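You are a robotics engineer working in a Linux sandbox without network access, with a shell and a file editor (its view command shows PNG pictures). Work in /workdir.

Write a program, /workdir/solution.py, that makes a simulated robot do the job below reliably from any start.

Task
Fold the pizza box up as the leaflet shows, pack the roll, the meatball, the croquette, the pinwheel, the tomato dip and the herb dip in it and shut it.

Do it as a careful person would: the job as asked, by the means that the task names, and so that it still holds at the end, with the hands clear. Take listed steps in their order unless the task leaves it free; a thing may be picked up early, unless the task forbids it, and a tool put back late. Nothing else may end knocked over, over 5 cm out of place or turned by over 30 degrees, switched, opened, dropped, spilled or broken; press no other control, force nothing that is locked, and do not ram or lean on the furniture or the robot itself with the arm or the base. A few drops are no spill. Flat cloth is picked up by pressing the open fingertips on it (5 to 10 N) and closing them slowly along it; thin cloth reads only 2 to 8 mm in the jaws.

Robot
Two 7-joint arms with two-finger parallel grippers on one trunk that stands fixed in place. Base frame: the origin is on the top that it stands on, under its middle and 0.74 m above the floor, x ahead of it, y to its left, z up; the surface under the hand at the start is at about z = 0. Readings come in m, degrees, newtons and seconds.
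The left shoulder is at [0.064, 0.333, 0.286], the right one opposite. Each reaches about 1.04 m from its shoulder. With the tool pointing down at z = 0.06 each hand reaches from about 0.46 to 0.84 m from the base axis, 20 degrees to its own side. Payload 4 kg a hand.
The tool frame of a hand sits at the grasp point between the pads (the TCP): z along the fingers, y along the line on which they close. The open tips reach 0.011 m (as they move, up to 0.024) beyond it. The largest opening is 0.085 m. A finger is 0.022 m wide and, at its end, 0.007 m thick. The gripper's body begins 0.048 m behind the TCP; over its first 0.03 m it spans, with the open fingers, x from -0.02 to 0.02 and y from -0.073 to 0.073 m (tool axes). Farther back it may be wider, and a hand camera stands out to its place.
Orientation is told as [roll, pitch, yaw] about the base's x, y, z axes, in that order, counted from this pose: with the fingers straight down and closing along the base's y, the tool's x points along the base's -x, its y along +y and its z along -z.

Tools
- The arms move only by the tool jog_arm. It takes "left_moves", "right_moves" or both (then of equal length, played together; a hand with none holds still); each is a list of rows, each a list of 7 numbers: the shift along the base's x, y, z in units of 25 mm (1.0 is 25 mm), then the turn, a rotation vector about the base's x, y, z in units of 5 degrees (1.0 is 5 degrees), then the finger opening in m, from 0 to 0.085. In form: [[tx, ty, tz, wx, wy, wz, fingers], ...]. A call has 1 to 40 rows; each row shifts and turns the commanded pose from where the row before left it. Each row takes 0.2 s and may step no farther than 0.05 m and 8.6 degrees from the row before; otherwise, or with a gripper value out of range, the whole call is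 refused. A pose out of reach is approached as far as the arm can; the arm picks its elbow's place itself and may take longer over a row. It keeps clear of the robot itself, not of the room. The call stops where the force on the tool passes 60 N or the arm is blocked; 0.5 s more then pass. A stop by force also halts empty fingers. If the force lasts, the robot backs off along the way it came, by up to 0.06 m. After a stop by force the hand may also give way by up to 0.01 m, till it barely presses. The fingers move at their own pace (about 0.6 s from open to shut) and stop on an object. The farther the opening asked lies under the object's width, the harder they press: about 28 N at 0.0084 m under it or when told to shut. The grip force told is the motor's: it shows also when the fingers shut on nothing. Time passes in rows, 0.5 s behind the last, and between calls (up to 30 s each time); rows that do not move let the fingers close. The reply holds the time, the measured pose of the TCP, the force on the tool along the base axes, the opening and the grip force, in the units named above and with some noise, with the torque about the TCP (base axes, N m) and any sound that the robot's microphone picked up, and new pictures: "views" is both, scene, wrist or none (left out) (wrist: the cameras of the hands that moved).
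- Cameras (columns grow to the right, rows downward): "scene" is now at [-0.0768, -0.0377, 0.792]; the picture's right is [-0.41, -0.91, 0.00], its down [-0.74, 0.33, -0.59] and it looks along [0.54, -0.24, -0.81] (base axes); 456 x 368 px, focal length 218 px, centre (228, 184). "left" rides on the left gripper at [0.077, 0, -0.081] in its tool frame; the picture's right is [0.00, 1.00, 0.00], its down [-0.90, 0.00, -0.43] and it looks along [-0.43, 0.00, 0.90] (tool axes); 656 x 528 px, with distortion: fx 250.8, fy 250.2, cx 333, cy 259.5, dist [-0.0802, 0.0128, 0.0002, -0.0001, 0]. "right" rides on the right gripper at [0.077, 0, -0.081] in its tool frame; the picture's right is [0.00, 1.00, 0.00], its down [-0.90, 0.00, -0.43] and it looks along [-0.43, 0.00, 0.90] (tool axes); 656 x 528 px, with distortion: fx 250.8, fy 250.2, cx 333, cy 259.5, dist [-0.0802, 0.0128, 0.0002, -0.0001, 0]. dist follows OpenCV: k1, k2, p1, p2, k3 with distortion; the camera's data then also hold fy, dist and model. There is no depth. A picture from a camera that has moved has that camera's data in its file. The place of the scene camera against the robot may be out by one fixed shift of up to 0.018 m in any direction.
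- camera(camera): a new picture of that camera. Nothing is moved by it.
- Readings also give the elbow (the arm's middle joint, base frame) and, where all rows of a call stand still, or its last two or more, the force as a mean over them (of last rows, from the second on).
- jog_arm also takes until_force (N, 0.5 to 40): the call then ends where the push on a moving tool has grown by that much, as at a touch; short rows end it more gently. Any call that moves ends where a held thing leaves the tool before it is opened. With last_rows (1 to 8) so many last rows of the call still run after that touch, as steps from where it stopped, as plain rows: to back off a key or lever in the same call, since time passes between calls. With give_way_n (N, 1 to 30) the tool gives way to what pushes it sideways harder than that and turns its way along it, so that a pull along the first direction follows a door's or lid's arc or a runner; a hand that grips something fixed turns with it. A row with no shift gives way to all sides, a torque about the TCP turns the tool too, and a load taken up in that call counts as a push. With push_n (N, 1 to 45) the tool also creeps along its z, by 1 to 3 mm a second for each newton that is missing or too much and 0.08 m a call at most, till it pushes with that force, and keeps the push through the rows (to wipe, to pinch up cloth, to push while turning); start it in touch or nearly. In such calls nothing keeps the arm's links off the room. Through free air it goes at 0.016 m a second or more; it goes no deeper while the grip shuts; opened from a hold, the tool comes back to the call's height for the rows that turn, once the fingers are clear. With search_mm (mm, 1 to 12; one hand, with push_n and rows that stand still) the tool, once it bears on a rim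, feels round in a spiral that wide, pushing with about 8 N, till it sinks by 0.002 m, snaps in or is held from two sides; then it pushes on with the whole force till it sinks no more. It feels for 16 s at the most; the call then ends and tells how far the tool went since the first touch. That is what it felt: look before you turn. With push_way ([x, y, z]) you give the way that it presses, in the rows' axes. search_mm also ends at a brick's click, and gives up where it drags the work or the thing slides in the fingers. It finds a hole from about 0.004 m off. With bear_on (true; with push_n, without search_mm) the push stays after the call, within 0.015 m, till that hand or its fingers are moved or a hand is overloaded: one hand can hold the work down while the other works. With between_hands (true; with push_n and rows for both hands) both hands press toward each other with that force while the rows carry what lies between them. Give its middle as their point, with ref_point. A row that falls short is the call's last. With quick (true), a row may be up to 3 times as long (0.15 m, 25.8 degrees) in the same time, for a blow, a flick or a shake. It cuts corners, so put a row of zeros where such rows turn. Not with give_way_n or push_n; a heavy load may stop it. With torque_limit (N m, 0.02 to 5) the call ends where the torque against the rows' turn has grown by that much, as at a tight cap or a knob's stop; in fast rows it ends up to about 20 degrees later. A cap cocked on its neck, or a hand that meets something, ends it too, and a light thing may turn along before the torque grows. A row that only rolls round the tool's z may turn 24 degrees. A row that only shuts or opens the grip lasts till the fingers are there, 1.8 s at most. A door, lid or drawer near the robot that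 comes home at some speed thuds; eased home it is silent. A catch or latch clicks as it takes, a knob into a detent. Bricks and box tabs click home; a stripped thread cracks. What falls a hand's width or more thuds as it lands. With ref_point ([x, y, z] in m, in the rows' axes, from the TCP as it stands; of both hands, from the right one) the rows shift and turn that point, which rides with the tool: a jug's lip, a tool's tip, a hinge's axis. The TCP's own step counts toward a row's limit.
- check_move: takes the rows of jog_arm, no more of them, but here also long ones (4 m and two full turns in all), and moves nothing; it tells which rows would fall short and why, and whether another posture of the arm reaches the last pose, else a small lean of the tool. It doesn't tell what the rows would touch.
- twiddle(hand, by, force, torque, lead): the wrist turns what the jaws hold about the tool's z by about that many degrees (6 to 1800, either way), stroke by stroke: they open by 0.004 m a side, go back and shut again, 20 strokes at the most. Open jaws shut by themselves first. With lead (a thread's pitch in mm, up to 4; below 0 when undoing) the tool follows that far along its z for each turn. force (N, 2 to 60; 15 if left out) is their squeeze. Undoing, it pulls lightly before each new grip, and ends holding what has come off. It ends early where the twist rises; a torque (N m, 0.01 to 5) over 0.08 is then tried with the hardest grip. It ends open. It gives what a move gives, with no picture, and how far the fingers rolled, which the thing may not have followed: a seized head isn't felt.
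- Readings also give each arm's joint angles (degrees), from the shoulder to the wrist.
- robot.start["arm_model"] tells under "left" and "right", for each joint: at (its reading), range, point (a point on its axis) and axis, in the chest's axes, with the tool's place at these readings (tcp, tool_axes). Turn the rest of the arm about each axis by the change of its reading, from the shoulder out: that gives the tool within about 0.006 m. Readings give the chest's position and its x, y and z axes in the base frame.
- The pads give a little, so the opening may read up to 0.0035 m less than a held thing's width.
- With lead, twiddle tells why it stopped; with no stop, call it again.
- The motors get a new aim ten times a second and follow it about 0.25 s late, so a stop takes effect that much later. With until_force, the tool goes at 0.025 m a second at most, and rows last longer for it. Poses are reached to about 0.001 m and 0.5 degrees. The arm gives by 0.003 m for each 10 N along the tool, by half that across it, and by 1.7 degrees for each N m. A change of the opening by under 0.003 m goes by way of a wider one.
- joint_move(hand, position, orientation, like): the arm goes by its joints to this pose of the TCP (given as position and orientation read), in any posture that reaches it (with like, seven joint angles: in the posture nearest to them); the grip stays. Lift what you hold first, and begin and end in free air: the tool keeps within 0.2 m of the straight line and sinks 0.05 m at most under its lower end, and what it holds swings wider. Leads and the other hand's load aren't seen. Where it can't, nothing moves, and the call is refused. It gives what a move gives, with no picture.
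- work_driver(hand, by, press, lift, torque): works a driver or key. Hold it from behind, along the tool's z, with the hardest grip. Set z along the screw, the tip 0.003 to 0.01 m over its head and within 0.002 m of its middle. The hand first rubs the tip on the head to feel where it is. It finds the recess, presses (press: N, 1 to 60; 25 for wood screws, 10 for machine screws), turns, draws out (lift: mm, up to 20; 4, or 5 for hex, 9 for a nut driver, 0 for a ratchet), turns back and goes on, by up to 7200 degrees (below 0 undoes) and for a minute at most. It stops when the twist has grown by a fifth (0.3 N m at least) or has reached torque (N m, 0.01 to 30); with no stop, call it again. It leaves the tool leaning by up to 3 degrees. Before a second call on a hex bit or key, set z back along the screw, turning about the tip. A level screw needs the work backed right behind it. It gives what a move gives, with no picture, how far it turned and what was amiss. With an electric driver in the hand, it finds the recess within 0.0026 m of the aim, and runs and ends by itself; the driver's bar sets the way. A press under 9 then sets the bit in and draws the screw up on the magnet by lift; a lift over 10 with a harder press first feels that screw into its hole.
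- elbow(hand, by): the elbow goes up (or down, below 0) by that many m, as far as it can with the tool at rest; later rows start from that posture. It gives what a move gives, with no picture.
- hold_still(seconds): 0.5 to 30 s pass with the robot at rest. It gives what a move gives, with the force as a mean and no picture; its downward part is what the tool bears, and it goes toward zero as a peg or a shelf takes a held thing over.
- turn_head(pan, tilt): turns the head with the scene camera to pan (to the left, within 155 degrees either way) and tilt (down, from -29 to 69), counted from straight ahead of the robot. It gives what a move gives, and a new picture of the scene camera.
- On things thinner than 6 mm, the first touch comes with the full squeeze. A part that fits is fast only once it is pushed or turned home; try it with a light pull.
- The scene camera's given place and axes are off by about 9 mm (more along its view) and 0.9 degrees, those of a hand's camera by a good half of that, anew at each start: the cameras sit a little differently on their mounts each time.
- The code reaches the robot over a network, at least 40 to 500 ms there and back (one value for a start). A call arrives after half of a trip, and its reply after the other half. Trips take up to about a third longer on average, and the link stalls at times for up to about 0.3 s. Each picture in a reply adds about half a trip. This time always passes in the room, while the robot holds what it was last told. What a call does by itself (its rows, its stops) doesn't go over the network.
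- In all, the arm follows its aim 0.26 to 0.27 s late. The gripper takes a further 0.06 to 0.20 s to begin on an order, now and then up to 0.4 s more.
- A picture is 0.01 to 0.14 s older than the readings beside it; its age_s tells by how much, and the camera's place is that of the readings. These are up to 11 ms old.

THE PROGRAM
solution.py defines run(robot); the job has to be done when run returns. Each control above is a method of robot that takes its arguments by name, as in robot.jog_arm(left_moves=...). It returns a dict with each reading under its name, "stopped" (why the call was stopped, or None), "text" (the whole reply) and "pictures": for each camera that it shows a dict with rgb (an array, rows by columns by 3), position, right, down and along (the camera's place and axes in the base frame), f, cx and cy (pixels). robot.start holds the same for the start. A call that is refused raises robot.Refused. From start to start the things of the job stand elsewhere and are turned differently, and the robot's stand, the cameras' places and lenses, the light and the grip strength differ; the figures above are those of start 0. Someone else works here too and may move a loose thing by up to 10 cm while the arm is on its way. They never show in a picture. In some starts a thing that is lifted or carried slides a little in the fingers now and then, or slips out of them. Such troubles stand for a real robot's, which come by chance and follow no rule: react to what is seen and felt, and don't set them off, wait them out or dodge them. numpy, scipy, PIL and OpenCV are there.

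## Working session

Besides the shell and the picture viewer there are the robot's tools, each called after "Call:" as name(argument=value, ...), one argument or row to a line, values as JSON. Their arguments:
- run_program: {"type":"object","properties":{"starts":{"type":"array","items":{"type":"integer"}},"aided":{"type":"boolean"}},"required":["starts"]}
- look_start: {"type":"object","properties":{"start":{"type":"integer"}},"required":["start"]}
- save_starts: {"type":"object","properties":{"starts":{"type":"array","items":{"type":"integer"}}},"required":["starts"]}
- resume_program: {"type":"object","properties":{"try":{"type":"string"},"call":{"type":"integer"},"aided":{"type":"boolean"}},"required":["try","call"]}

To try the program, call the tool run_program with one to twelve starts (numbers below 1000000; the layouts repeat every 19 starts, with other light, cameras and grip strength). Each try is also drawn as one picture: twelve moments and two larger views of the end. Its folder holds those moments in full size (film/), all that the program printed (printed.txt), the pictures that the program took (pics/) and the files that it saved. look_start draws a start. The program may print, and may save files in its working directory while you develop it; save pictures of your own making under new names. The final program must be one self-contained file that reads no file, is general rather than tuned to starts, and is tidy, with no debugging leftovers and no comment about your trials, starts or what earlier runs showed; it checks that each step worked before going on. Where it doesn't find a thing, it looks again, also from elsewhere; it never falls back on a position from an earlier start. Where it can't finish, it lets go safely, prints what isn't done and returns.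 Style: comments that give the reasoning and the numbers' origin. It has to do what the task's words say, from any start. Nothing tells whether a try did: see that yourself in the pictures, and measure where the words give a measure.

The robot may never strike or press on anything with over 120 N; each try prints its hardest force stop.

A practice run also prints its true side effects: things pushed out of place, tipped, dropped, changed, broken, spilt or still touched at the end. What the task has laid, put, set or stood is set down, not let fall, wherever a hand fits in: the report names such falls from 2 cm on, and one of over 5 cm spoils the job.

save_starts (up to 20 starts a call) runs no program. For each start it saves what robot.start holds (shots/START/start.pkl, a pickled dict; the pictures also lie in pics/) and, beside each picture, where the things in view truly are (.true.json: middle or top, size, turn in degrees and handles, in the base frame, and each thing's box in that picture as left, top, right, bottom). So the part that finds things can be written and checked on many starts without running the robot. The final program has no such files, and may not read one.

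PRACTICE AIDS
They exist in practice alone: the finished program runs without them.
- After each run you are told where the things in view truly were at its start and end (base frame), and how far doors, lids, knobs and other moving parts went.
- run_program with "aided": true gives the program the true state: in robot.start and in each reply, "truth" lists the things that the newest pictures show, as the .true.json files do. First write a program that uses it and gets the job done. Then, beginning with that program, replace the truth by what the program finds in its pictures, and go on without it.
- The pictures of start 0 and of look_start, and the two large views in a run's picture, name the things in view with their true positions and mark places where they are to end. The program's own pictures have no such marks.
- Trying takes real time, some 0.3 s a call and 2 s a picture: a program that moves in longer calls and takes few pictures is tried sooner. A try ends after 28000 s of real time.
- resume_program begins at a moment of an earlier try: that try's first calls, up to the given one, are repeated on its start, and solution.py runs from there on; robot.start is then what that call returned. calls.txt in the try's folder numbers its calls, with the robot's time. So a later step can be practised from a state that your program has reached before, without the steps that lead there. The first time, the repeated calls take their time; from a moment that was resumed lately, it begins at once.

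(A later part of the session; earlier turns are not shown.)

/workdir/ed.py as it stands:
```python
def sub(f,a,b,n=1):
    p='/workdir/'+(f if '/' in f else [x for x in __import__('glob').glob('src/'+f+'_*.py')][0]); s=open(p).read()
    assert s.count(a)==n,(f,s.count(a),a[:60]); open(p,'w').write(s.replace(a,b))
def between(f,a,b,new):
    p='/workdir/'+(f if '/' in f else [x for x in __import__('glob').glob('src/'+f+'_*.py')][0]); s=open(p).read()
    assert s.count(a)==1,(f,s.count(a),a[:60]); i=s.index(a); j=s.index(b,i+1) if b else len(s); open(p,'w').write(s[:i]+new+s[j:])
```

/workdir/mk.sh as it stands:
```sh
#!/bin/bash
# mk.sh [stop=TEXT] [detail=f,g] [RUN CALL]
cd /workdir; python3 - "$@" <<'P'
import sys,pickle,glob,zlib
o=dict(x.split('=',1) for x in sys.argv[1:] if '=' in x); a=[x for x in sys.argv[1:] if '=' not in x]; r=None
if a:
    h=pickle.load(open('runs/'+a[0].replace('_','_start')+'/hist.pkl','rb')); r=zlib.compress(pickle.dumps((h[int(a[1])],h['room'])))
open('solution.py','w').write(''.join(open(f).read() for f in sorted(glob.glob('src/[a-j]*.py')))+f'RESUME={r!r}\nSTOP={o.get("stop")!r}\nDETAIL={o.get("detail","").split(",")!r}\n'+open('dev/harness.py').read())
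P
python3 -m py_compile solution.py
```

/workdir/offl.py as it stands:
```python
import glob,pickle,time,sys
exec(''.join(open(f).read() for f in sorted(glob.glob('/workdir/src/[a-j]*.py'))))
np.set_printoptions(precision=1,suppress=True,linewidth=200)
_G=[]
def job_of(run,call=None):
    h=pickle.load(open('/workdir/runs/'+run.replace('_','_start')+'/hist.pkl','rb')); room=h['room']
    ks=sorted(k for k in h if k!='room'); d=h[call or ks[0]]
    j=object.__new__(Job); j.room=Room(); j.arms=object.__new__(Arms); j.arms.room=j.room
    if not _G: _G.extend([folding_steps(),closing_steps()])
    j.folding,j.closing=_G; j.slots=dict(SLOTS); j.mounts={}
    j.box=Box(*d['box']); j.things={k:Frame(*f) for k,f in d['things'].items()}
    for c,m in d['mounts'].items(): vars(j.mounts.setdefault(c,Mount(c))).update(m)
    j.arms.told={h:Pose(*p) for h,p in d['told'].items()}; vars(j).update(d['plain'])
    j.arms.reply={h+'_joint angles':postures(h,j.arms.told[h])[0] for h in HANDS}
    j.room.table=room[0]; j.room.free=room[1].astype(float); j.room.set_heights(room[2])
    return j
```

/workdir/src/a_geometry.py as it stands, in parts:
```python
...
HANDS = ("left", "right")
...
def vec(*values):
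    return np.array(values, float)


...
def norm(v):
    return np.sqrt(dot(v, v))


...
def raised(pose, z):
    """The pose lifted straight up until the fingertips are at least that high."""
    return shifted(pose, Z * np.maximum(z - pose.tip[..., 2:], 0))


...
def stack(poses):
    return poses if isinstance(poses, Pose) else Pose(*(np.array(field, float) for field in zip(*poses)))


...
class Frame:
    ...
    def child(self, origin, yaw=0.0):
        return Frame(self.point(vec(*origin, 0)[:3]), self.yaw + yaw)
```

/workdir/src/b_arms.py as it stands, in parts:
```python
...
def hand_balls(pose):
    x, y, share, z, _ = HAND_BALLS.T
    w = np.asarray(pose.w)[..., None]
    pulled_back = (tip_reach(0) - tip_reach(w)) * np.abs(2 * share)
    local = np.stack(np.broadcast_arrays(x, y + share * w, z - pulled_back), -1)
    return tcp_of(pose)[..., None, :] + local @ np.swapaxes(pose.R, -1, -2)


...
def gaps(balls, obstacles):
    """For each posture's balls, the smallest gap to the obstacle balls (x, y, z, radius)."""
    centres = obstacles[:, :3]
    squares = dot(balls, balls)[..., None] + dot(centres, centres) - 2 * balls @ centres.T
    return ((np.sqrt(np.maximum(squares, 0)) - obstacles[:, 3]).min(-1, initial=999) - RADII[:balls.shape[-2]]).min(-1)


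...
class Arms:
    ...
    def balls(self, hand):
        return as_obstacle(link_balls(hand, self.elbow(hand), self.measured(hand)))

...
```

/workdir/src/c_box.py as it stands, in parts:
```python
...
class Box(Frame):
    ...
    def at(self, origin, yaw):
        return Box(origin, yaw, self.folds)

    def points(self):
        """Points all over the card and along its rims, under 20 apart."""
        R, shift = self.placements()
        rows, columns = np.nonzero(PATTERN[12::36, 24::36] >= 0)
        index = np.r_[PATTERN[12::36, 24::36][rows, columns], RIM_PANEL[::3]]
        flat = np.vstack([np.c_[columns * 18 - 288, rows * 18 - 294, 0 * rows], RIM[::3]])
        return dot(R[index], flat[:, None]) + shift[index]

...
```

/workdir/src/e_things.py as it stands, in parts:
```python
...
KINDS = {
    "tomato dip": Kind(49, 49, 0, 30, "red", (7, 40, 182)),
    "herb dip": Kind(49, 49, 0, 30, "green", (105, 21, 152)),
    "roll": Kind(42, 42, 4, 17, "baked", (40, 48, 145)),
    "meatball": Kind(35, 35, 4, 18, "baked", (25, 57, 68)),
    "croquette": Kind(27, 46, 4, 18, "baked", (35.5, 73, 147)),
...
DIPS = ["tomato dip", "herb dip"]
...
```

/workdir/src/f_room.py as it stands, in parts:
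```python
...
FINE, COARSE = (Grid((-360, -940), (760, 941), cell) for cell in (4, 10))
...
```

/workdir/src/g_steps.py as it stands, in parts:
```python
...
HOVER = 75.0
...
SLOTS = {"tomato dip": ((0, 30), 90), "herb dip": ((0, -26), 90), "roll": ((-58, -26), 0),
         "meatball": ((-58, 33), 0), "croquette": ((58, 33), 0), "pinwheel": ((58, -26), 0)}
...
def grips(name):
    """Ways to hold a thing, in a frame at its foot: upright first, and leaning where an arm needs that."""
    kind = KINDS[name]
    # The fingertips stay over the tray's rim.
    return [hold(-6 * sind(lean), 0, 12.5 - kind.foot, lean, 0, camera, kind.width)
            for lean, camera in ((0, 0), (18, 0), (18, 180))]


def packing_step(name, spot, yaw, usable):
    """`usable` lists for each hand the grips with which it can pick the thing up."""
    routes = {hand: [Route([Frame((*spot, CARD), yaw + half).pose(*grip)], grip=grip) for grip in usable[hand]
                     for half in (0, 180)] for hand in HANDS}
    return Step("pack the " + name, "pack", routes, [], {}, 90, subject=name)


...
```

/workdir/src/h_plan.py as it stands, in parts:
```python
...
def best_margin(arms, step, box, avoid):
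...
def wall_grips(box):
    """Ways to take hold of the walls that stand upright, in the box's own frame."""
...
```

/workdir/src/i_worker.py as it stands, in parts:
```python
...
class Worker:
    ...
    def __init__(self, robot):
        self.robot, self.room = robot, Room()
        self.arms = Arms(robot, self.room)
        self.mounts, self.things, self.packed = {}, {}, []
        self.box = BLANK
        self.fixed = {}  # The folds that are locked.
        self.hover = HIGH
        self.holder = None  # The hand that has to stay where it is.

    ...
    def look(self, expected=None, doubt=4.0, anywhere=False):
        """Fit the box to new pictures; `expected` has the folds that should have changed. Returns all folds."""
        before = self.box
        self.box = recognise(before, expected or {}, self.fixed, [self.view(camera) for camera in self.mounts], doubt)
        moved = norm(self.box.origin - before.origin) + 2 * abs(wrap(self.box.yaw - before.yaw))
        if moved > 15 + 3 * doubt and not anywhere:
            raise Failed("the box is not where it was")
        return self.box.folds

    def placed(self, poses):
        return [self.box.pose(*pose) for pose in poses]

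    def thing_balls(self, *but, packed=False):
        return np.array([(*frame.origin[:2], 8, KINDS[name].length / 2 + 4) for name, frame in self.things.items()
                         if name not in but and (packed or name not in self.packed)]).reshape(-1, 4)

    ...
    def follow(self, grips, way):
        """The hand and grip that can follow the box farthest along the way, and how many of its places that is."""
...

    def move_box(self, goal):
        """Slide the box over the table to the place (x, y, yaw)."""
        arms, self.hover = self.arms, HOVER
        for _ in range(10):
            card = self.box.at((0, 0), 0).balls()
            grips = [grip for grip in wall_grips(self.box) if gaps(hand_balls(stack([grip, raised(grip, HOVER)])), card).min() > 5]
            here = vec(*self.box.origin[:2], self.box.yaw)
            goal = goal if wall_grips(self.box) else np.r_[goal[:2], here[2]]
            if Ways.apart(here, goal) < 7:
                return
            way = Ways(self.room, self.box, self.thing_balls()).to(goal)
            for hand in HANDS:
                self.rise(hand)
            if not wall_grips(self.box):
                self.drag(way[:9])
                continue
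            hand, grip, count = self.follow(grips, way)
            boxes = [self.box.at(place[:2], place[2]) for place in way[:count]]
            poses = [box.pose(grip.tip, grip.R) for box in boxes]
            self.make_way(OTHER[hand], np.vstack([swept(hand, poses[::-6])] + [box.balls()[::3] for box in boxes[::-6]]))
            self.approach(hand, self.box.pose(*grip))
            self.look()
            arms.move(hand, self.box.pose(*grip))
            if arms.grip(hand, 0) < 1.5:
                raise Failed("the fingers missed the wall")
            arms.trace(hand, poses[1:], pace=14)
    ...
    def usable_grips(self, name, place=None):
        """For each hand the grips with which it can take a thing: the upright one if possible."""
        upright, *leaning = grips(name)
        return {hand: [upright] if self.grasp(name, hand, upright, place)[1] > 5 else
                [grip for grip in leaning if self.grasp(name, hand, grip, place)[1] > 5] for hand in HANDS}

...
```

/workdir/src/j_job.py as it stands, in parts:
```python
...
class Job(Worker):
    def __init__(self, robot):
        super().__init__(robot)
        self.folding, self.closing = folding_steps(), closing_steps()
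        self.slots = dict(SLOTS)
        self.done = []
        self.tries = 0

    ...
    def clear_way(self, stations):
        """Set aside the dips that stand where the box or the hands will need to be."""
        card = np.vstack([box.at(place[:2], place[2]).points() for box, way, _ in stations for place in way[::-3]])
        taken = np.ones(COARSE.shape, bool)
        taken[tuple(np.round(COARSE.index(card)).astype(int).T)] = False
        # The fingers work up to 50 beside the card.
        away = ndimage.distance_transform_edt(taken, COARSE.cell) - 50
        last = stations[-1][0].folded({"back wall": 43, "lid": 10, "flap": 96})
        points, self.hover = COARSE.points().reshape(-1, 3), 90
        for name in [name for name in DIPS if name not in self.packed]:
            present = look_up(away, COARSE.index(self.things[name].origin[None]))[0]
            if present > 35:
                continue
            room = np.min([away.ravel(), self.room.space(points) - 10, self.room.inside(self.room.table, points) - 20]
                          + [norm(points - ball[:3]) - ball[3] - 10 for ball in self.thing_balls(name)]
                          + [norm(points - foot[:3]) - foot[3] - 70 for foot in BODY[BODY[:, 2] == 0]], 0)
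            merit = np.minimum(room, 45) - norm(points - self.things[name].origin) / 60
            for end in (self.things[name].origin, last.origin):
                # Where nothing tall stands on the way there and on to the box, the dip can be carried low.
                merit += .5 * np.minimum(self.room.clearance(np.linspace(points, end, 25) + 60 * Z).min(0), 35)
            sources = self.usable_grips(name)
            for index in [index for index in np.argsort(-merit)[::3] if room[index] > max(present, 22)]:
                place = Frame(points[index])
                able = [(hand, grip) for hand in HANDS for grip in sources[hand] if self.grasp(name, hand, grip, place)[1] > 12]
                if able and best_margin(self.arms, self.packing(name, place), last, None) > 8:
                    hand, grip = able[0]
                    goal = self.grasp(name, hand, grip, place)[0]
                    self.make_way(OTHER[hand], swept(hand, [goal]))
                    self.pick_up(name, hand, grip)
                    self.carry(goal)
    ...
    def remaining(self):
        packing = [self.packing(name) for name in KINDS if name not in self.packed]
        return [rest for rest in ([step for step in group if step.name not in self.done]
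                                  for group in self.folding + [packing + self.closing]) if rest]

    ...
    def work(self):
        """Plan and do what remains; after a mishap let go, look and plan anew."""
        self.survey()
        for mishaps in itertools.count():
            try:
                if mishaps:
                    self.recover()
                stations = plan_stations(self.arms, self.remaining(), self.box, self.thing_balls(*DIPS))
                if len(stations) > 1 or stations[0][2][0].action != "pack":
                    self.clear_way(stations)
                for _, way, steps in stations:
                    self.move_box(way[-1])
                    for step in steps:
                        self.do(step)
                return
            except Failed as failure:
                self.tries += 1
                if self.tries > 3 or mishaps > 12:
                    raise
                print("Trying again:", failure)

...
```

```bash
cd /workdir && cat src/e_things.py && cat dev/harness.py
```

```text
# ---------------------------------------------------------------- seeing the things to pack

# width: across the grip; length: the other way; foot: height of what it stands on at first;
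# level: height of its outline over the table; colour: hue, vividness and lightness, as measured.
Kind = namedtuple("Kind", "width length foot level paint colour")
KINDS = {
    "tomato dip": Kind(49, 49, 0, 30, "red", (7, 40, 182)),
    "herb dip": Kind(49, 49, 0, 30, "green", (105, 21, 152)),
    "roll": Kind(42, 42, 4, 17, "baked", (40, 48, 145)),
    "meatball": Kind(35, 35, 4, 18, "baked", (25, 57, 68)),
    "croquette": Kind(27, 46, 4, 18, "baked", (35.5, 73, 147)),
    "pinwheel": Kind(43, 43, 4, 21, "baked", (33.5, 43, 151)),
}
DIPS = ["tomato dip", "herb dip"]
# The range of hues and the least vividness that count as each paint; card reaches a vividness of about 28.
PAINTS = {"red": (-20, 15, 8), "green": (75, 170, 3), "baked": (14, 55, 30)}


def vividness(rgb):
    return 100 * np.ptp(rgb, axis=-1) / (rgb.max(-1) + rgb.min(-1) + 12)


def blobs(views, grid, paint, level):
    """Patches of a paint, about as large as a dip, that the views agree on. Gives frames, colours and plainness."""
    low, high, least = PAINTS[paint]
    votes, seen, colour = np.zeros(grid.shape), np.zeros(grid.shape), np.zeros(grid.shape + (3,))
    for view in views:
        rgb, clear = view.colours(view.pixels(grid.points(level)))
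        # A view counts by how steeply it looks down.
        weight = clear * (view.place[2] / norm(grid.points() - view.place)) ** 4
        vote = weight * np.clip((vividness(rgb) - least) / 6, 0, 1) * (low < hue(rgb)) * (hue(rgb) < high)
        votes, seen, colour = votes + vote, seen + weight, colour + rgb * vote[..., None]
    share = (votes / (seen + .02)) ** 2
    response = ndimage.gaussian_filter(share, 10 / grid.cell) - ndimage.gaussian_filter(share, 20 / grid.cell)
    found = []
    for cell in zip(*np.nonzero((response > .08) & (response == ndimage.maximum_filter(response, 40 / grid.cell)))):
        offsets = grid.points() - grid.points()[cell]
        weight = share * (norm(offsets) < 30)
        middle = np.average(offsets.reshape(-1, 3), 0, weight.ravel())
        spread = np.cov(offsets.reshape(-1, 3).T, aweights=weight.ravel())
        rgb = colour[norm(offsets) < 12].sum(0) / votes[norm(offsets) < 12].sum()
        found.append((Frame(grid.points()[cell] + middle, azimuth(np.linalg.eigh(spread)[1][:, -1])),
                      vec(hue(rgb), vividness(rgb), rgb.max()), response[cell]))
    return found


def find_things(views, near, allowed):
    """Where things lie: for each name of `near` that is found, a frame at its foot with x along its length.

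    `near` gives a point and how far from it the thing is likely to be; `allowed` tells if it can lie at a point.
    """
    places = {}
    for paint in sorted({KINDS[name].paint for name in near}):
        names = [name for name in near if KINDS[name].paint == paint]
        points, reaches = map(np.array, zip(*(near[name] for name in names)))
        # Someone may have moved a thing by 100.
        grid = Grid(points.min(0) - reaches.max() - 140, points.max(0) + reaches.max() + 140, 1.5 + reaches.max() / 400)
        found = [blob for blob in blobs(views, grid, paint, KINDS[names[0]].level) if allowed(blob[0].origin)]
        unlike, costs = np.zeros((2, len(names), len(found)))
        for (row, name), (column, (frame, colour, plain)) in itertools.product(enumerate(names), enumerate(found)):
            usual, beyond = vec(*KINDS[name].colour), norm((frame.origin - points[row])[:2]) - reaches[row]
            if paint == "baked":
                unlike[row, column] = norm(np.r_[(colour - usual)[:2] / (3, 10), np.log(colour[2] / usual[2]) / .4])
            costs[row, column] = np.clip(beyond / 12, 0, 4) - 12 * plain
        for row, column in zip(*linear_sum_assignment(unlike + costs)):
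            if unlike[row, column] < 4:
                frame = found[column][0]
                places[names[row]] = Frame((*frame.origin[:2], KINDS[names[row]].foot), frame.yaw)
    return places


def pinpoint(view, name, point, others):
    """A thing's exact place in a close view, by its outline; its mirror image and glare pull its colour aside.

    It is sought within 130 of the point and away from the points `others`. Returns a frame at its foot, or None.
    """
    kind, grid = KINDS[name], Grid(point - 160, point + 160, 1)
    rgb, clear = view.colours(view.pixels(grid.points(kind.level)))
    slopes = np.array(np.gradient(ndimage.gaussian_filter(np.log(rgb + 15), (1, 1, 0)), axis=(0, 1)))
    low, high, least = PAINTS[kind.paint]
    painted = ndimage.gaussian_filter(1.0 * (low - 10 < hue(rgb)) * (hue(rgb) < high) * (vividness(rgb) > least / 2), 8)
    likely = np.minimum(painted, .6) - .6 - norm(grid.points(point[2]) - point) / 1500
    likely[norm(grid.points(point[2]) - point) > 130] = -1
    for other in others:
        likely[norm(grid.points(other[2]) - other) < 25] = -1
    edges = {}
    for bearing in range(0, 180, 10):
        across = norm(slopes[0] * cosd(bearing) + slopes[1] * sind(bearing))
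        edges[bearing] = clear * np.tanh(across / .04) * (across / (np.hypot(*norm(slopes)) + 1e-6)) ** 8
    # True outlines score 0.75 and more, chance ones up to about 0.55.
    best, angles = (.6, None), np.arange(0, 360, 10)
    for yaw in range(0, 180, 6) if kind.length > kind.width else [0]:
        # A circle, or for the croquette a rectangle with round corners. A dip's label is 2.7 inside its rim.
        ring, power = np.c_[cosd(angles), sind(angles)], 2 if kind.length == kind.width else 4
        ring /= np.sum(ring ** power, 1, keepdims=True) ** (1 / power)
        half = vec(kind.length, kind.width) / 2 - 2.7 * (kind.paint != "baked")
        bearings = np.round((azimuth((ring ** (power - 1) / half).T) + yaw) / 10).astype(int) % 18 * 10
        cells = np.round(ring * half @ turn(Z, yaw)[:2, :2].T).astype(int)
        score = likely + np.mean([np.roll(edges[b], -cell, (0, 1)) for b, cell in zip(bearings, cells)], 0)
        if score.max() > best[0]:
            best = score.max(), Frame(grid.points(kind.foot).reshape(-1, 3)[np.argmax(score)], yaw)
    return best[1]


# ---- development harness
import pickle, sys, time, zlib
np.set_printoptions(precision=1,suppress=True,linewidth=200)
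_log=open('log.txt','w'); _pics=open('views.pkl','wb')
def note(*a): print(*[round(float(x),1) if isinstance(x,(float,np.floating)) else x for x in a],file=_log,flush=True)
class Spy:
    def __init__(s,robot): s.r=robot; s.start=robot.start; s.Refused=robot.Refused; s.n=0; s.job=None; s.seen={}; s.recent=[]
    def __getattr__(s,name):
        def call(**kw):
            s.n+=1
            try: r=getattr(s.r,name)(**kw)
            except s.Refused as e:
                note(f'#{s.n} REFUSED',name,e); raise
            if name in('jog_arm','joint_move'):
                j=s.job; j.arms.reply=r; f=sys._getframe(1)
                while f.f_locals.get('self') is j.arms: f=f.f_back
                B=j.box; t=f'#{s.n} {r["clock"]:.0f}s {f.f_code.co_name} '
                quiet=True
                for h in HANDS:
                    if h+'_moves' in kw or kw.get('hand')==h:
                        m=j.arms.measured(h); F=B.R.T@j.arms.force(h)
                        t+=f'{h[0]}{B.local(m.tip)} '+(f'w{m.w:.1f} F{F} ' if name=='jog_arm' else f'JM{np.round(j.arms.joints(h)).astype(int)}')
                        quiet&=norm(F)<2 or f.f_code.co_name=='press'
                    elif j.holder==h and name=='jog_arm': t+=f'H{norm(j.arms.force(h)):.0f} '
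                ex=[l[:140] for l in r['text'].split('\n') if not l.startswith(('left_','right_','clock','chest','head','stops so')) and 'joints allow' not in l]
                note(('!' if ex else '.' if quiet else '-')+t,*ex)
            for c,p in (r.get('pictures') or {}).items():
                s.seen.update({t['name']:t for t in r.get('truth') or []}); s.recent.append(s.n)
                pickle.dump(dict(n=s.n,name=c,cam=dict(p,rgb=cv2.imencode('.jpg',p['rgb'][...,::-1],[1,96,cv2.IMWRITE_JPEG_SAMPLING_FACTOR,cv2.IMWRITE_JPEG_SAMPLING_FACTOR_444])[1]),truth=r.get('truth'),reply={k:v for k,v in s.job.arms.reply.items() if k not in('pictures','truth')}),_pics); _pics.flush()
            return r
        return call
def true_box(seen):
    b=seen.get('pizza box')
    if not b: return None
    P=[(vec(0,-1.75),b['centre'])]+[(vec(*v),seen['pizza box '+n][k]) for n,k,v in (('inside','top',(0,0)),('left side','pivot',(-96.5,-1.75)),('right side','pivot',(96.5,-1.75)),('front wall','pivot',(0,-78.2)),('back wall','pivot',(0,74.7))) if 'pizza box '+n in seen]
    a=np.array([p[0] for p in P]);c=np.array([p[1][:2] for p in P])*1000
    ys=b['yaw']+np.linspace(-.5,.5,21); e=[np.var(c-a@turn(Z,y)[:2,:2].T,0).sum()+.1*(y-b['yaw'])**2 for y in ys]; y=ys[np.argmin(e)]
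    return Box((c-a@turn(Z,y)[:2,:2].T).mean(0),y,{k[10:].replace('lid ',''):v['now'] for k,v in seen.items() if k.startswith('pizza box') and 'now' in v})
def _ab(n): return ''.join(x[0] for x in n.split()).upper()
_fit=fit_box; _fits=[]
def fit_box(*a,**k):
    r=_fit(*a,**k); _fits.append(r); return r
_look=Worker.look; _last={}
def look(self,expected=None,*a,**k):
    s=self.robot; s.seen={}; s.recent=[]; _fits.clear(); before=self.box
    try: return _look(self,expected,*a,**k)
    finally:
        b=self.box; T=true_box(s.seen)
        pickle.dump(dict(look=s.n,views=list(s.recent),before=(before.origin,before.yaw,before.folds),expected=expected,fixed=self.fixed,args=(a,k),mounts={c:vars(m) for c,m in self.mounts.items()},after=(b.origin,b.yaw,b.folds)),_pics); _pics.flush()
        t=f'L#{s.n} ({b.origin[0]:.0f},{b.origin[1]:.0f},{b.yaw:.1f}) met'+'/'.join(f'{f[1]*100:.0f}' for f in _fits)
        if T: t+=f' err{T.local(b.origin)[:2]} {wrap(b.yaw-T.yaw):.1f}'
        for n in CREASES:
            tr=T.folds[n] if T and any(q[10:].replace('lid ','')==n for q in s.seen) else None
            if abs(b.folds[n]-_last.get(n,0))>5 or n in (expected or {}) or (tr is not None and abs(tr-b.folds[n])>7): _last[n]=b.folds[n]; t+=f' {_ab(n)}={b.folds[n]:.0f}'+('' if tr is None else f'({tr:.0f})')
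        note(t)
Worker.look=look
def _tn(self,r):
    S=self.robot.seen
    note(f'T#{self.robot.n}',*[f"{n[:3]}({f.origin[0]:.0f},{f.origin[1]:.0f})"+(f"e{norm((f.origin-np.array(S[n]['centre'])*1000)[:2]):.1f}"+(f"y{(f.yaw-S[n]['yaw']+90)%180-90:.0f}" if n=='croquette' else '')+(f" tilt{S[n]['tilt']} z{S[n]['centre'][2]}" if S[n].get('tilt',0)>8 else '') if n in S else '') for n,f in r.items()])
_find=Worker.find; _spot=Worker.spot
def find(self,*a):
    r=_find(self,*a); _tn(self,r); return r
def spot(self,name,*a,**k):
    self.robot.seen={}; r=_spot(self,name,*a,**k); _tn(self,{name:self.things[name]})
    if not r: note('FAILED spot',name)
    return r
Worker.find=find; Worker.spot=spot
_plan=plan_stations
def plan_stations(*a):
    t=time.process_time(); st=_plan(*a)
    note(f'PLAN {time.process_time()-t:.0f}s',' | '.join(f"({b.origin[0]:.0f},{b.origin[1]:.0f},{b.yaw:.0f}) {len(ss)}" for b,w,ss in st)); return st
_trace=Arms.trace
def trace(self,hand,poses,*a,**k):
    if sys._getframe(1).f_code.co_name not in DETAIL: return _trace(self,hand,poses,*a,**k)
    for p in poses:
        _trace(self,hand,[p],*a,**k); s=self.robot; s.seen={}
        for c in HANDS: s.camera(camera=c)
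        F={k[10:].replace('lid ',''):v['now'] for k,v in s.seen.items() if k.startswith('pizza box') and 'now' in v}
        note('  ',*[f'{_ab(n)}={v:.0f}' for n,v in F.items() if abs(v-_last.get('t'+n,0))>1.5]); _last.update({'t'+n:v for n,v in F.items() if abs(v-_last.get('t'+n,0))>1.5})
Arms.trace=trace
_hist={}
def mark(j,name):
    note(f'== {name} at call {j.robot.n}')
    P=lambda f:(f.origin,f.yaw)
    if 'room' not in _hist: _hist['room']=(j.room.table,j.room.free.clip(-99,99).astype(np.int8),j.room.heights.astype(np.int16))
    _hist[j.robot.n]=dict(n=j.robot.n,box=(*P(j.box),j.box.folds),things={k:P(f) for k,f in j.things.items()},mounts={c:dict(vars(m)) for c,m in j.mounts.items()},told={h:tuple(p) for h,p in j.arms.told.items()},plain=dict(packed=list(j.packed),fixed=j.fixed,done=list(j.done),holder=j.holder,hover=j.hover))
    pickle.dump(_hist,open('hist.pkl','wb'))
def _wrap(name,label):
    f=getattr(Job,name)
    def g(self,*a):
        n=self.robot.n
        try: r=f(self,*a)
        except Failed as e: note(f'FAILED #{self.robot.n}',label(*a),':',e); raise (SystemError('stop') if STOP and STOP in label(*a) else e)
        if self.robot.n>n: mark(self,label(*a))
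        if STOP and STOP in label(*a): raise SystemError('stop')
        return r
    setattr(Job,name,g)
def _restore(j):
    d,room=pickle.loads(zlib.decompress(RESUME)); j.robot.n=d['n']; j.box=Box(*d['box']); j.things={k:Frame(*f) for k,f in d['things'].items()}
    for c,m in d['mounts'].items(): vars(j.mounts.setdefault(c,Mount(c))).update(m)
    j.arms.told={h:Pose(*p) for h,p in d['told'].items()}; vars(j).update(d['plain'])
    j.room.table=room[0]; j.room.free=room[1].astype(float); j.room.heights=room[2]; j.room.set_heights(room[2])
if RESUME: Job.survey=_restore
_wrap('do',lambda s:s.name); _wrap('survey',lambda:'survey'); _wrap('clear_way',lambda s:'cleared'); _wrap('move_box',lambda g:'moved')
def run(robot):
    import traceback, resource
    spy=Spy(robot); j=spy.job=Job(spy)
    try: j.work(); note('DONE')
    except Exception as e: note('EXC',repr(e),[f'{f.name}:{f.lineno}' for f in traceback.extract_tb(e.__traceback__)][1:])
    try: j.let_go()
    except Exception as e: note('EXC2',repr(e))
    note('END',f'{j.arms.reply["clock"]:.0f}s cpu {time.process_time():.0f} mem {resource.getrusage(0).ru_maxrss//1024}')
_both=Arms.trace_both
def trace_both(self,routes,*a,**k):
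    if sys._getframe(1).f_code.co_name+'2' not in DETAIL: return _both(self,routes,*a,**k)
    for i in range(len(routes['left'])):
        _both(self,{h:[r[i]] for h,r in routes.items()},*a,**k); s=self.robot; s.seen={}
        for c in HANDS+('scene',): s.camera(camera=c)
        T=true_box(s.seen); B=s.job.box
        if T: note('  ',B.local(T.origin)[:2],wrap(T.yaw-B.yaw),*[f'{_ab(n)}={T.folds[n]:.0f}' for n in ['back wall','lid']+WINGS])
Arms.trace_both=trace_both
```

```bash
cd /workdir && grep -n "SLOTS" -B3 -A6 src/g_steps.py | head -50; grep -n "def child" -B12 -A14 src/a_geometry.py; cat > e1.py <<'E'
from ed import *
sub('j','''        self.slots = dict(SLOTS)
''','')
sub('i','''        self.mounts, self.things, self.packed = {}, {}, []
''','''        self.mounts, self.things, self.slots, self.packed = {}, {}, dict(SLOTS), []
''')
sub('i','''        moved = norm(self.box.origin''','''        self.things.update({name: self.box.child(*self.slots[name]) for name in self.packed})
        moved = norm(self.box.origin''')
between('i','''            card = self.box.at((0, 0), 0).balls()''','''            here = vec(''','')
sub('i','''self.follow(grips, way)
            boxes''','''self.follow(self.free_wall_grips(), way)
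            boxes''')
sub('i','''    def move_box(self, goal):''','''    def free_wall_grips(self):
        """The grips on a wall that are clear of the other panels and, if there are any such, of what is packed."""
        def clear(grips, avoid, gap):
            return [grip for grip in grips
                    if gaps(hand_balls(stack(self.placed([grip, raised(grip, HOVER)]))), avoid).min() > gap]

        free = clear(wall_grips(self.box), self.box.balls(), 5)
        return clear(free, self.thing_balls(packed=True), -10) or free

    def move_box(self, goal):''')
sub('j','''"""Set aside the dips that stand where the box or the hands will need to be."""''','''"""Set aside the dips that stand where the box or the hands need to be, or from where no hand can pack them."""''')
sub('j','''        points, self.hover = COARSE.points().reshape(-1, 3), 90
''','''        points, self.hover = COARSE.points().reshape(-1, 3), 90
        folded = len(stations) == 1 and stations[0][2][0].action == "pack"
''')
sub('j','''            if present > 35:
                continue
''','''            handy = best_margin(self.arms, self.packing(name), last, None) > 2
            if handy and (folded or present > 35):
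                continue
''')
sub('j','max(present, 22)]','max(present * handy, 22)]')
sub('j','''                if len(stations) > 1 or stations[0][2][0].action != "pack":
                    self.clear_way(stations)
''','''                self.clear_way(stations)
''')
sub('j','''        packing = [self.packing(name) for name in KINDS if name not in self.packed]
''','''        # A dip can be set aside first, to where the hand that is to pack it can take it.
        packing = [packing_step(name, *self.slots[name], dict.fromkeys(HANDS, grips(name)[:1])) if name in DIPS
                   else self.packing(name) for name in KINDS if name not in self.packed]
''')
E
python3 e1.py; ./lg 067_46 | tail -22
```

```text
11-WALLS_UP = dict.fromkeys(SIDES + EARS, 88.0)
12-FRONT_LOCKED = {**dict.fromkeys(SIDES + EARS[::2], 89.0), "front wall": 89.3, "wall top": 85.0, "inner wall": 94.0}
13-# Where each thing goes in the box, and the direction across its grip. The inside measures 166 by 116.
14:SLOTS = {"tomato dip": ((0, 30), 90), "herb dip": ((0, -26), 90), "roll": ((-58, -26), 0),
15-         "meatball": ((-58, 33), 0), "croquette": ((58, 33), 0), "pinwheel": ((58, -26), 0)}
16-
17-
18-def thinned(poses):
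19-    """Enough of the poses to tell the room that they need."""
20-    kept = []
123-        self.yaw = wrap(yaw)
124-        self.R = turn(Z, yaw)
125-
126-    def point(self, local):
127-        return np.asarray(local, float) @ self.R.T + self.origin
128-
129-    def local(self, point):
130-        return (np.asarray(point, float) - self.origin) @ self.R
131-
132-    def pose(self, tip, R, w=0.0):
133-        return Pose(self.point(tip), self.R @ R, w)
134-
135:    def child(self, origin, yaw=0.0):
136-        return Frame(self.point(vec(*origin, 0)[:3]), self.yaw + yaw)
137-
138-
-#622 1255s raise_back H29 r[-0.2 196. 143.8] w3.1 F[-1. 1.4 2.7] 
-#623 1260s raise_back H27 r[0.3 194.9 156.2] w2.9 F[-1.8 -4.5 -5.5] 
L#628 (247,203,-171.7) met87/88/88/87 err[0.3 -0.5] 0.1 WT=85(94) IW=94(85) BW=31(31) L=0 F=47(46)
== raise the back wall at call 628
L#635 (247,204,-171.8) met88/88 err[0.5 -0.5] -0.1 WT=85(94) IW=94(85)
-#639 1298s fold_flap H28 r[-0.1 161. 133.] w5.8 F[0.1 -2.2 -3.2] 
L#644 (247,204,-171.7) met88/89/89/89 err[0.5 -0.3] 0.0 WT=85(94) IW=94(85) BW=43(44) L=10 F=97(98) RW=31
== fold the flap at call 644
-#645 1305s rise l[-35.2 -20.8 9.1] w0.2 F[-0.8 -0.1 5.4] 
L#656 (247,204,-171.8) met90/93 err[0.1 0.5] -0.1
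L#663 (245,206,-171.3) met93/94/94/94 err[-0.4 1.5] -0.1 LW=43(45) RW=47(45)
== fold in the wings at call 663
L#669 (245,206,-171.2) met89/91 err[0.2 0.9] -0.1 WT=85(94) IW=94(85)
L#677 (249,23,170.0) met92/93 err[0.6 -0.] 0.0 WT=85(94) IW=94(85)
== moved at call 677
T#683 tom(282,-399)e1.0
FAILED #683 pack the tomato dip : the tomato dip is out of this hand's reach
L#686 (249,24,169.9) met93/94 err[0.5 -0.9] 0.1 WT=85(94) IW=94(85) L=5(8)
L#689 (249,24,169.9) met93/94 err[0.5 -0.9] 0.1 WT=85(94) IW=94(85)
L#692 (249,24,169.9) met93/94 err[0.6 -0.9] 0.1 WT=85(94) IW=94(85)
EXC Failed('there is no place where the arms can pack the tomato dip') ['work:2155', 'plan_stations:2248', 'plan_stations:1442', 'next_station:1426']
END 1377s cpu 259 mem 362
```

```bash
cd /workdir && ./mk.sh 067_46 677 && echo ok
```

```text
ok
```

Call:
resume_program(
  try="067_start46",
  call=677,
  aided=true,
)

```text
start 46: the program ran to its end; ended at 1465 s after 9 calls; force stops 0; side effects: none; picture: runs/068_start46/film.png
truly, at the start (base frame, m): pizza box middle [0.193, 0.066, 0.002], turned 74.0 degrees; roll middle [0.233, -0.247, 0.019], turned -4.0 degrees; pizza box inside top [0.191, 0.066, 0.003], turned 74.0 degrees; meatball middle [0.232, -0.175, 0.019], turned -4.0 degrees; croquette middle [0.153, -0.248, 0.017], turned -4.0 degrees; pinwheel middle [0.152, -0.176, 0.014], turned -4.0 degrees; tomato dip middle [0.187, 0.311, 0.015], turned 104.0 degrees; herb dip middle [0.232, 0.407, 0.015], turned 86.0 degrees; pizza box right front ear middle [0.319, 0.152, 0.002], turned to 0.0 degrees (shut 90.0, open 0.0); pizza box inner wall middle [0.331, 0.027, 0.002], turned to -0.0 degrees (shut 90.0, open 0.0); pizza box right side middle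 [0.224, 0.178, 0.002], turned to 0.0 degrees (shut 90.0, open 0.0); pizza box left front ear middle [0.256, -0.073, 0.002], turned to 0.0 degrees (shut 90.0, open 0.0); pizza box wall top middle [0.309, 0.034, 0.002], turned to -0.0 degrees (shut 90.0, open 0.0); pizza box front wall middle [0.286, 0.04, 0.002], turned to -0.0 degrees (shut 90.0, open 0.0); baking tray middle [0.193, -0.212, 0.006], turned 91.0 degrees; pizza box left side middle [0.162, -0.046, 0.002], turned to 0.0 degrees (shut 90.0, open 0.0)
truly, at the end (base frame, m): pizza box middle [0.249, 0.027, 0.002], turned 170.0 degrees; roll middle [0.233, -0.247, 0.019], turned -4.0 degrees; pizza box inside top [0.249, 0.025, 0.003], turned 170.0 degrees; croquette middle [0.153, -0.248, 0.017], turned -4.0 degrees; pinwheel middle [0.152, -0.176, 0.014], turned -4.0 degrees; tomato dip middle [0.3, -0.449, 0.015], turned 74.0 degrees; herb dip middle [0.24, 0.43, 0.015], turned 72.0 degrees; pizza box left back ear middle [0.31, -0.058, 0.021], turned to 90.4 degrees (shut 90.0, open 0.0); pizza box left lid wing middle [0.325, -0.137, 0.09], turned to 44.9 degrees (shut 90.0, open 0.0); pizza box left side middle [0.345, 0.01, 0.022], turned to 89.8 degrees (shut 90.0, open 0.0); pizza box back wall middle [0.234, -0.064, 0.015], turned to 40.1 degrees (shut 90.0, open 0.0); pizza box lid middle [0.223, -0.125, 0.081], turned to 8.9 degrees (shut 90.0, open 0.0); pizza box left front ear middle [0.333, 0.087, 0.022], turned to 89.5 degrees (shut 90.0, open 0.0); pizza box lid flap middle [0.217, -0.158, 0.144], turned to 98.1 degrees (shut 90.0, open 0.0); pizza box wall top middle [0.262, 0.099, 0.041], turned to 94.7 degrees (shut 90.0, open 0.0); pizza box inner wall middle [0.261, 0.095, 0.021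], turned to 84.2 degrees (shut 90.0, open 0.0)
truly, parts that move: pizza box right front ear turns from 90 (shut) to 0 (open) degrees: 0 at the start, -75.7 to 171.7 on the way, 89.5 at the end; pizza box inner wall turns from 90 (shut) to 0 (open) degrees: -0 at the start, -0 to 108.6 on the way, 84.2 at the end; pizza box right side turns from 90 (shut) to 0 (open) degrees: 0 at the start, 0 to 159.9 on the way, 89.7 at the end; pizza box left front ear turns from 90 (shut) to 0 (open) degrees: 0 at the start, -76.5 to 172 on the way, 89.5 at the end; pizza box wall top turns from 90 (shut) to 0 (open) degrees: -0 at the start, -0 to 98.6 on the way, 94.7 at the end; pizza box front wall turns from 90 (shut) to 0 (open) degrees: -0 at the start, -0 to 91.6 on the way, 89.3 at the end; pizza box left side turns from 90 (shut) to 0 (open) degrees: 0 at the start, 0 to 160.2 on the way, 89.8 at the end; pizza box back wall turns from 90 (shut) to 0 (open) degrees: -0 at the start, -1 to 90.6 on the way, 40.1 at the end
Trying again: there is no place where the arms can pack the tomato dip
Trying again: there is no place where the arms can pack the tomato dip
Trying again: there is no place where the arms can pack the tomato dip
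```

```bash
cd /workdir && ./lg 068_46 | tail -22; cat > t28.py <<'E'
from offl import *
j=job_of('067_46',677)
print({k:f.origin for k,f in j.things.items()}, j.packed, j.done[-3:])
for n in KINDS: print(n,{h:len(g) for h,g in j.usable_grips(n).items()})
G=j.remaining()
for s in G[0]: print(s.name, best_margin(j.arms,s,j.box,j.thing_balls(*DIPS)))
E
python3 t28.py
```

```text
== survey at call 677
L#680 (249,25,170.2) met95/96 err[0.4 0.3] 0.1 FW=89 WT=85(95) IW=94(84) BW=41(40) L=7(9) F=99(98) LS=89(90) LFE=89(90) LBE=93(90) LW=46(45) RS=89 RFE=89 RBE=99 RW=47
L#683 (249,25,170.1) met95/96 err[0. 0.3] 0.1 WT=85(95) IW=94(84)
L#686 (249,25,170.1) met96/96 err[-0. 0.3] 0.1 WT=85(95) IW=94(84)
EXC Failed('there is no place where the arms can pack the tomato dip') ['work:2166', 'plan_stations:2258', 'plan_stations:1442', 'next_station:1426']
END 1372s cpu 143 mem 262
{'roll': array([ 233.5, -247.4,    4. ]), 'meatball': array([ 232.6, -175. ,    4. ]), 'croquette': array([ 153.4, -247.9,    4. ]), 'pinwheel': array([ 152.7, -176. ,    4. ]), 'herb dip': array([237.6, 431.4,   0. ]), 'tomato dip': array([ 300., -450.,    0.])} [] ['raise the back wall', 'fold the flap', 'fold in the wings']
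tomato dip {'left': 0, 'right': 1}
herb dip {'left': 1, 'right': 2}
roll {'left': 1, 'right': 1}
meatball {'left': 0, 'right': 0}
croquette {'left': 1, 'right': 0}
pinwheel {'left': 0, 'right': 0}
pack the tomato dip 28.397586353212255
pack the herb dip 38.601053457185415
pack the roll 50.29991149902344
pack the meatball -99.0
pack the croquette 20.485557111860615
pack the pinwheel -99.0
tuck in the wings 12.787307281930076
press the lid shut 49.56018706486985
```

```bash
cd /workdir && sed -n 1,75p src/g_steps.py; sed -n 1,112p src/b_arms.py; grep -n "def balls" -A12 src/c_box.py
```

```text
# ---------------------------------------------------------------- the steps, as poses in the box's own frame
#
# A crease that is folded to some angle and let go rests at about 0.61 of it less 7 degrees. So a panel that is to
# stand upright by itself has to be folded to about 160 degrees.

BLANK = Box()
HOVER = 75.0
SIDES = [name + " side" for name in HANDS]
EARS = ["%s %s ear" % (name, end) for name in HANDS for end in ("front", "back")]
WINGS = [name + " wing" for name in HANDS]
WALLS_UP = dict.fromkeys(SIDES + EARS, 88.0)
FRONT_LOCKED = {**dict.fromkeys(SIDES + EARS[::2], 89.0), "front wall": 89.3, "wall top": 85.0, "inner wall": 94.0}
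# Where each thing goes in the box, and the direction across its grip. The inside measures 166 by 116.
SLOTS = {"tomato dip": ((0, 30), 90), "herb dip": ((0, -26), 90), "roll": ((-58, -26), 0),
         "meatball": ((-58, 33), 0), "croquette": ((58, 33), 0), "pinwheel": ((58, -26), 0)}


def thinned(poses):
    """Enough of the poses to tell the room that they need."""
    kept = []
    for pose in poses[-1:] + poses:
        if all(norm(pose.tip - other.tip) + 4 * norm(turn_between(pose.R, other.R)) > 40 for other in kept):
            kept.append(pose)
    return stack(kept)


class Route:
    """One way for the working hand to do a step: lists of poses, and what they were made from."""

    def __init__(self, *legs, crease=None, camera=None, grip=None):
        self.legs, self.crease, self.camera, self.grip = legs, crease, camera, grip


class Step:
    """A piece of work.

    action: the name of the method of Job that does it. routes: a list of them, or one list for each hand.
    helps: what the other hand may do meanwhile, as a list of choices for the whole route or as one list for each leg;
    a choice is a list of poses. folds: how the card is expected to rest afterwards. hover: a safe height.
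    """

    def __init__(self, name, action, routes, helps, folds, hover=HOVER, subject=None):
        self.name, self.action, self.helps, self.folds = name, action, helps, folds
        self.hover, self.subject = hover, subject
        self.routes = routes if isinstance(routes, dict) else dict.fromkeys(HANDS, routes)
        self.help_poses = [stack([stack(poses + [raised(poses[0], hover)]) for poses in choices]) for choices in helps]
        self.key_poses, self.fitting = {}, {}
        for route in set(sum(self.routes.values(), [])):
            legs = [[raised(leg[0], hover), raised(leg[-1], hover)] + leg for leg in route.legs]
            self.key_poses[route] = [thinned(leg) for leg in (legs if len(helps) > 1 else [sum(legs, [])])]
            # Whether the two hands keep clear of each other doesn't depend on where the box stands.
            self.fitting[route] = [gaps(hand_balls(choices), as_obstacle(hand_balls(keys))).min(-1) > 0
                                   for choices, keys in zip(self.help_poses, self.key_poses[route])]


def pusher(frame, camera, out, z, lean=2.0):
    """Shut fingers whose leading lower edge lies `out` from the crease and `z` over the table."""
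    return frame.pose(vec(out, 0, z) + turn(Y, lean) @ X * 11, down(camera, lean))


def hook(frame, camera, out, z, lean, w):
    """Open fingers across the crease, with the end of the outer pad at `out` and `z`.

    An open finger curls up when its back is loaded, so only its pad may push.
    """
    return frame.pose(vec(out, 0, z) - turn(Y, lean) @ X * w / 2, down(camera, lean), w)


def hold(u, v, z, lean, toward, camera=0, w=0.0):
    """Fingertips that stand on the card with their lower edge."""
    return Pose(vec(u, v, z + 11 * sind(lean)), down(toward + camera, lean, toward), w)


def holds(spots, *states):
    """Ways to hold the card down at these spots that keep clear of its raised panels in all these states."""
# ---------------------------------------------------------------- the arms

# From robot.start["arm_model"] with all joints at zero: a ball shoulder, an elbow and a ball wrist.
UPPER_ARM, FOREARM, WRIST_TO_TCP = 420.8, 314.3, 309.5
SIDE = {"left": 1, "right": -1}
SHOULDER = {hand: vec(60, 330 * SIDE[hand], 285.8) for hand in HANDS}
JOINT_LIMITS = vec(170, 121, 170, 144, 165, 115, 163)

# Balls that cover a hand, as seen by the other hand's camera:
# x, y, the share of the opening that adds to y, z from the TCP when shut, radius.
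FINGER_BALLS = np.array([(0, 4, .5, 13, 11), (0, 5, .5, -6, 13), (0, 16, .5, -26, 17),
                         (0, 34, .27, -45, 17), (0, 48, .1, -64, 16)])
HAND_BALLS = np.vstack([FINGER_BALLS, FINGER_BALLS * vec(1, -1, -1, 1, 1),
                        [(0, 0, 0, -68, 30), (0, 0, 0, -100, 41), (77, 0, 0, -92, 30), (55, 0, 0, -125, 25)],
                        [(0, 0, 0, z, 46) for z in (-140, -182, -225, -267, -WRIST_TO_TCP)]])
FOREARM_SHARES = np.linspace(0, 6 / 7, 7)[:, None]
UPPER_ARM_SHARES = np.linspace(.4, .88, 5)[:, None]
RADII = np.r_[HAND_BALLS[:, 4], [48] * len(FOREARM_SHARES), [52] * len(UPPER_ARM_SHARES)]

# Balls (x, y, z, radius) that cover the arms' feet, the head's post with its foot, and the head.
BODY = np.array([(60, 330 * s, z, r) for s in (1, -1)
                 for z, r in ((0, 50), (45, 50), (90, 50), (135, 50), (180, 50), (230, 55), (286, 66))]
                + [(0, 0, 0, 57), (0, 0, 45, 57), (0, 0, 85, 50), (58, 0, 103, 30), (-100, 0, 790, 100)]
                + [(-5 - .14 * h, 0, 100 + h, 30) for h in range(0, 640, 40)], float)


def hand_balls(pose):
    x, y, share, z, _ = HAND_BALLS.T
    w = np.asarray(pose.w)[..., None]
    pulled_back = (tip_reach(0) - tip_reach(w)) * np.abs(2 * share)
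    local = np.stack(np.broadcast_arrays(x, y + share * w, z - pulled_back), -1)
    return tcp_of(pose)[..., None, :] + local @ np.swapaxes(pose.R, -1, -2)


def link_balls(hand, elbow, pose):
    """The middles of the balls that cover an arm; their radii are RADII."""
    on_hand = hand_balls(pose)
    elbow, wrist = elbow[..., None, :], on_hand[..., -1:, :]
    return np.concatenate([on_hand, elbow + FOREARM_SHARES * (wrist - elbow),
                           SHOULDER[hand] + UPPER_ARM_SHARES * (elbow - SHOULDER[hand])], -2)


def postures(hand, poses):
    """Joint angles, covering balls and spare reach for each pose, with the elbow straight up."""
    poses = stack(poses)
    shoulder, side, tool = SHOULDER[hand], SIDE[hand], poses.R[..., 2]
    wrist = tcp_of(poses) - WRIST_TO_TCP * tool
    span, line = norm(wrist - shoulder), unit(wrist - shoulder)
    along = (UPPER_ARM ** 2 - FOREARM ** 2 + span ** 2) / (2 * span)
    off = np.sqrt(np.maximum(UPPER_ARM ** 2 - along ** 2, 1))
    elbow = shoulder + along[..., None] * line + off[..., None] * unit(Z - line * line[..., 2:])
    upper, fore = unit(elbow - shoulder), unit(wrist - elbow)
    hinge, wrist_hinge = unit(np.cross(Z, line)), unit(np.cross(fore, tool))

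    def angle(a, b, axis):
        return np.degrees(np.arctan2(dot(np.cross(a, b), axis), dot(a, b)))

    joints = np.stack([-side * angle(Y, hinge, Z), angle(Z, upper, hinge), 0 * span, angle(upper, fore, hinge),
                       side * angle(hinge, wrist_hinge, fore), angle(fore, tool, wrist_hinge),
                       side * angle(wrist_hinge, -poses.R[..., 1], tool)], -1)
    return joints, link_balls(hand, elbow, poses), UPPER_ARM + FOREARM - span


def arm_at(hand, joints, w):
    """Forward kinematics: the elbow's place and the hand's pose."""
    q = joints * vec(-SIDE[hand], 1, SIDE[hand], 1, SIDE[hand], 1, SIDE[hand]) + vec(0, 0, 0, 0, 0, 0, 180)
    upper = Rotation.from_euler("ZY", q[..., :2], degrees=True).as_matrix()
    fore = upper @ Rotation.from_euler("ZY", q[..., 2:4], degrees=True).as_matrix()
    tool = fore @ Rotation.from_euler("ZYZ", q[..., 4:], degrees=True).as_matrix()
    elbow = SHOULDER[hand] + UPPER_ARM * upper[..., 2]
    tip = elbow + FOREARM * fore[..., 2] + (WRIST_TO_TCP + tip_reach(w)) * tool[..., 2]
    return elbow, Pose(tip, tool, w + 0 * tip[..., 0])


def gaps(balls, obstacles):
    """For each posture's balls, the smallest gap to the obstacle balls (x, y, z, radius)."""
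    centres = obstacles[:, :3]
    squares = dot(balls, balls)[..., None] + dot(centres, centres) - 2 * balls @ centres.T
    return ((np.sqrt(np.maximum(squares, 0)) - obstacles[:, 3]).min(-1, initial=999) - RADII[:balls.shape[-2]]).min(-1)


def as_obstacle(balls):
    return np.c_[balls.reshape(-1, 3), np.resize(RADII[:balls.shape[-2]], balls.size // 3)]


def swept(hand, poses):
    """The room that an arm takes up in these poses, as obstacle balls."""
    return as_obstacle(postures(hand, poses)[1])


class Arms:
    """Moves the two arms and keeps track of the poses that they were told."""

    def __init__(self, robot, room):
        self.robot = robot
        self.room = room
        self.reply = robot.start
        self.told = {hand: self.measured(hand) for hand in HANDS}
        self.clicks = 0
        self.load = None  # While a thing is carried: the hand, the thing's name and the pose where it was taken.

    def measured(self, hand):
        R = Rotation.from_euler("xyz", self.reply[hand + "_orientation"], degrees=True).as_matrix() @ down(180)
        w = self.reply[hand + "_width"] * 1000
        return Pose(np.array(self.reply[hand + "_position"]) * 1000 + R[:, 2] * tip_reach(w), R, w)

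    def joints(self, hand):
        return np.array(self.reply[hand + "_joint angles"])

    def force(self, hand):
        return np.array(self.reply[hand + "_contact_force"])

116:    def balls(self, above=WALL + 5):
117-        """Balls that cover the card above that height."""
118-        points = self.points()
119-        return np.c_[points, np.full(len(points), 6)][points[:, 2] > above]
120-
121-
```

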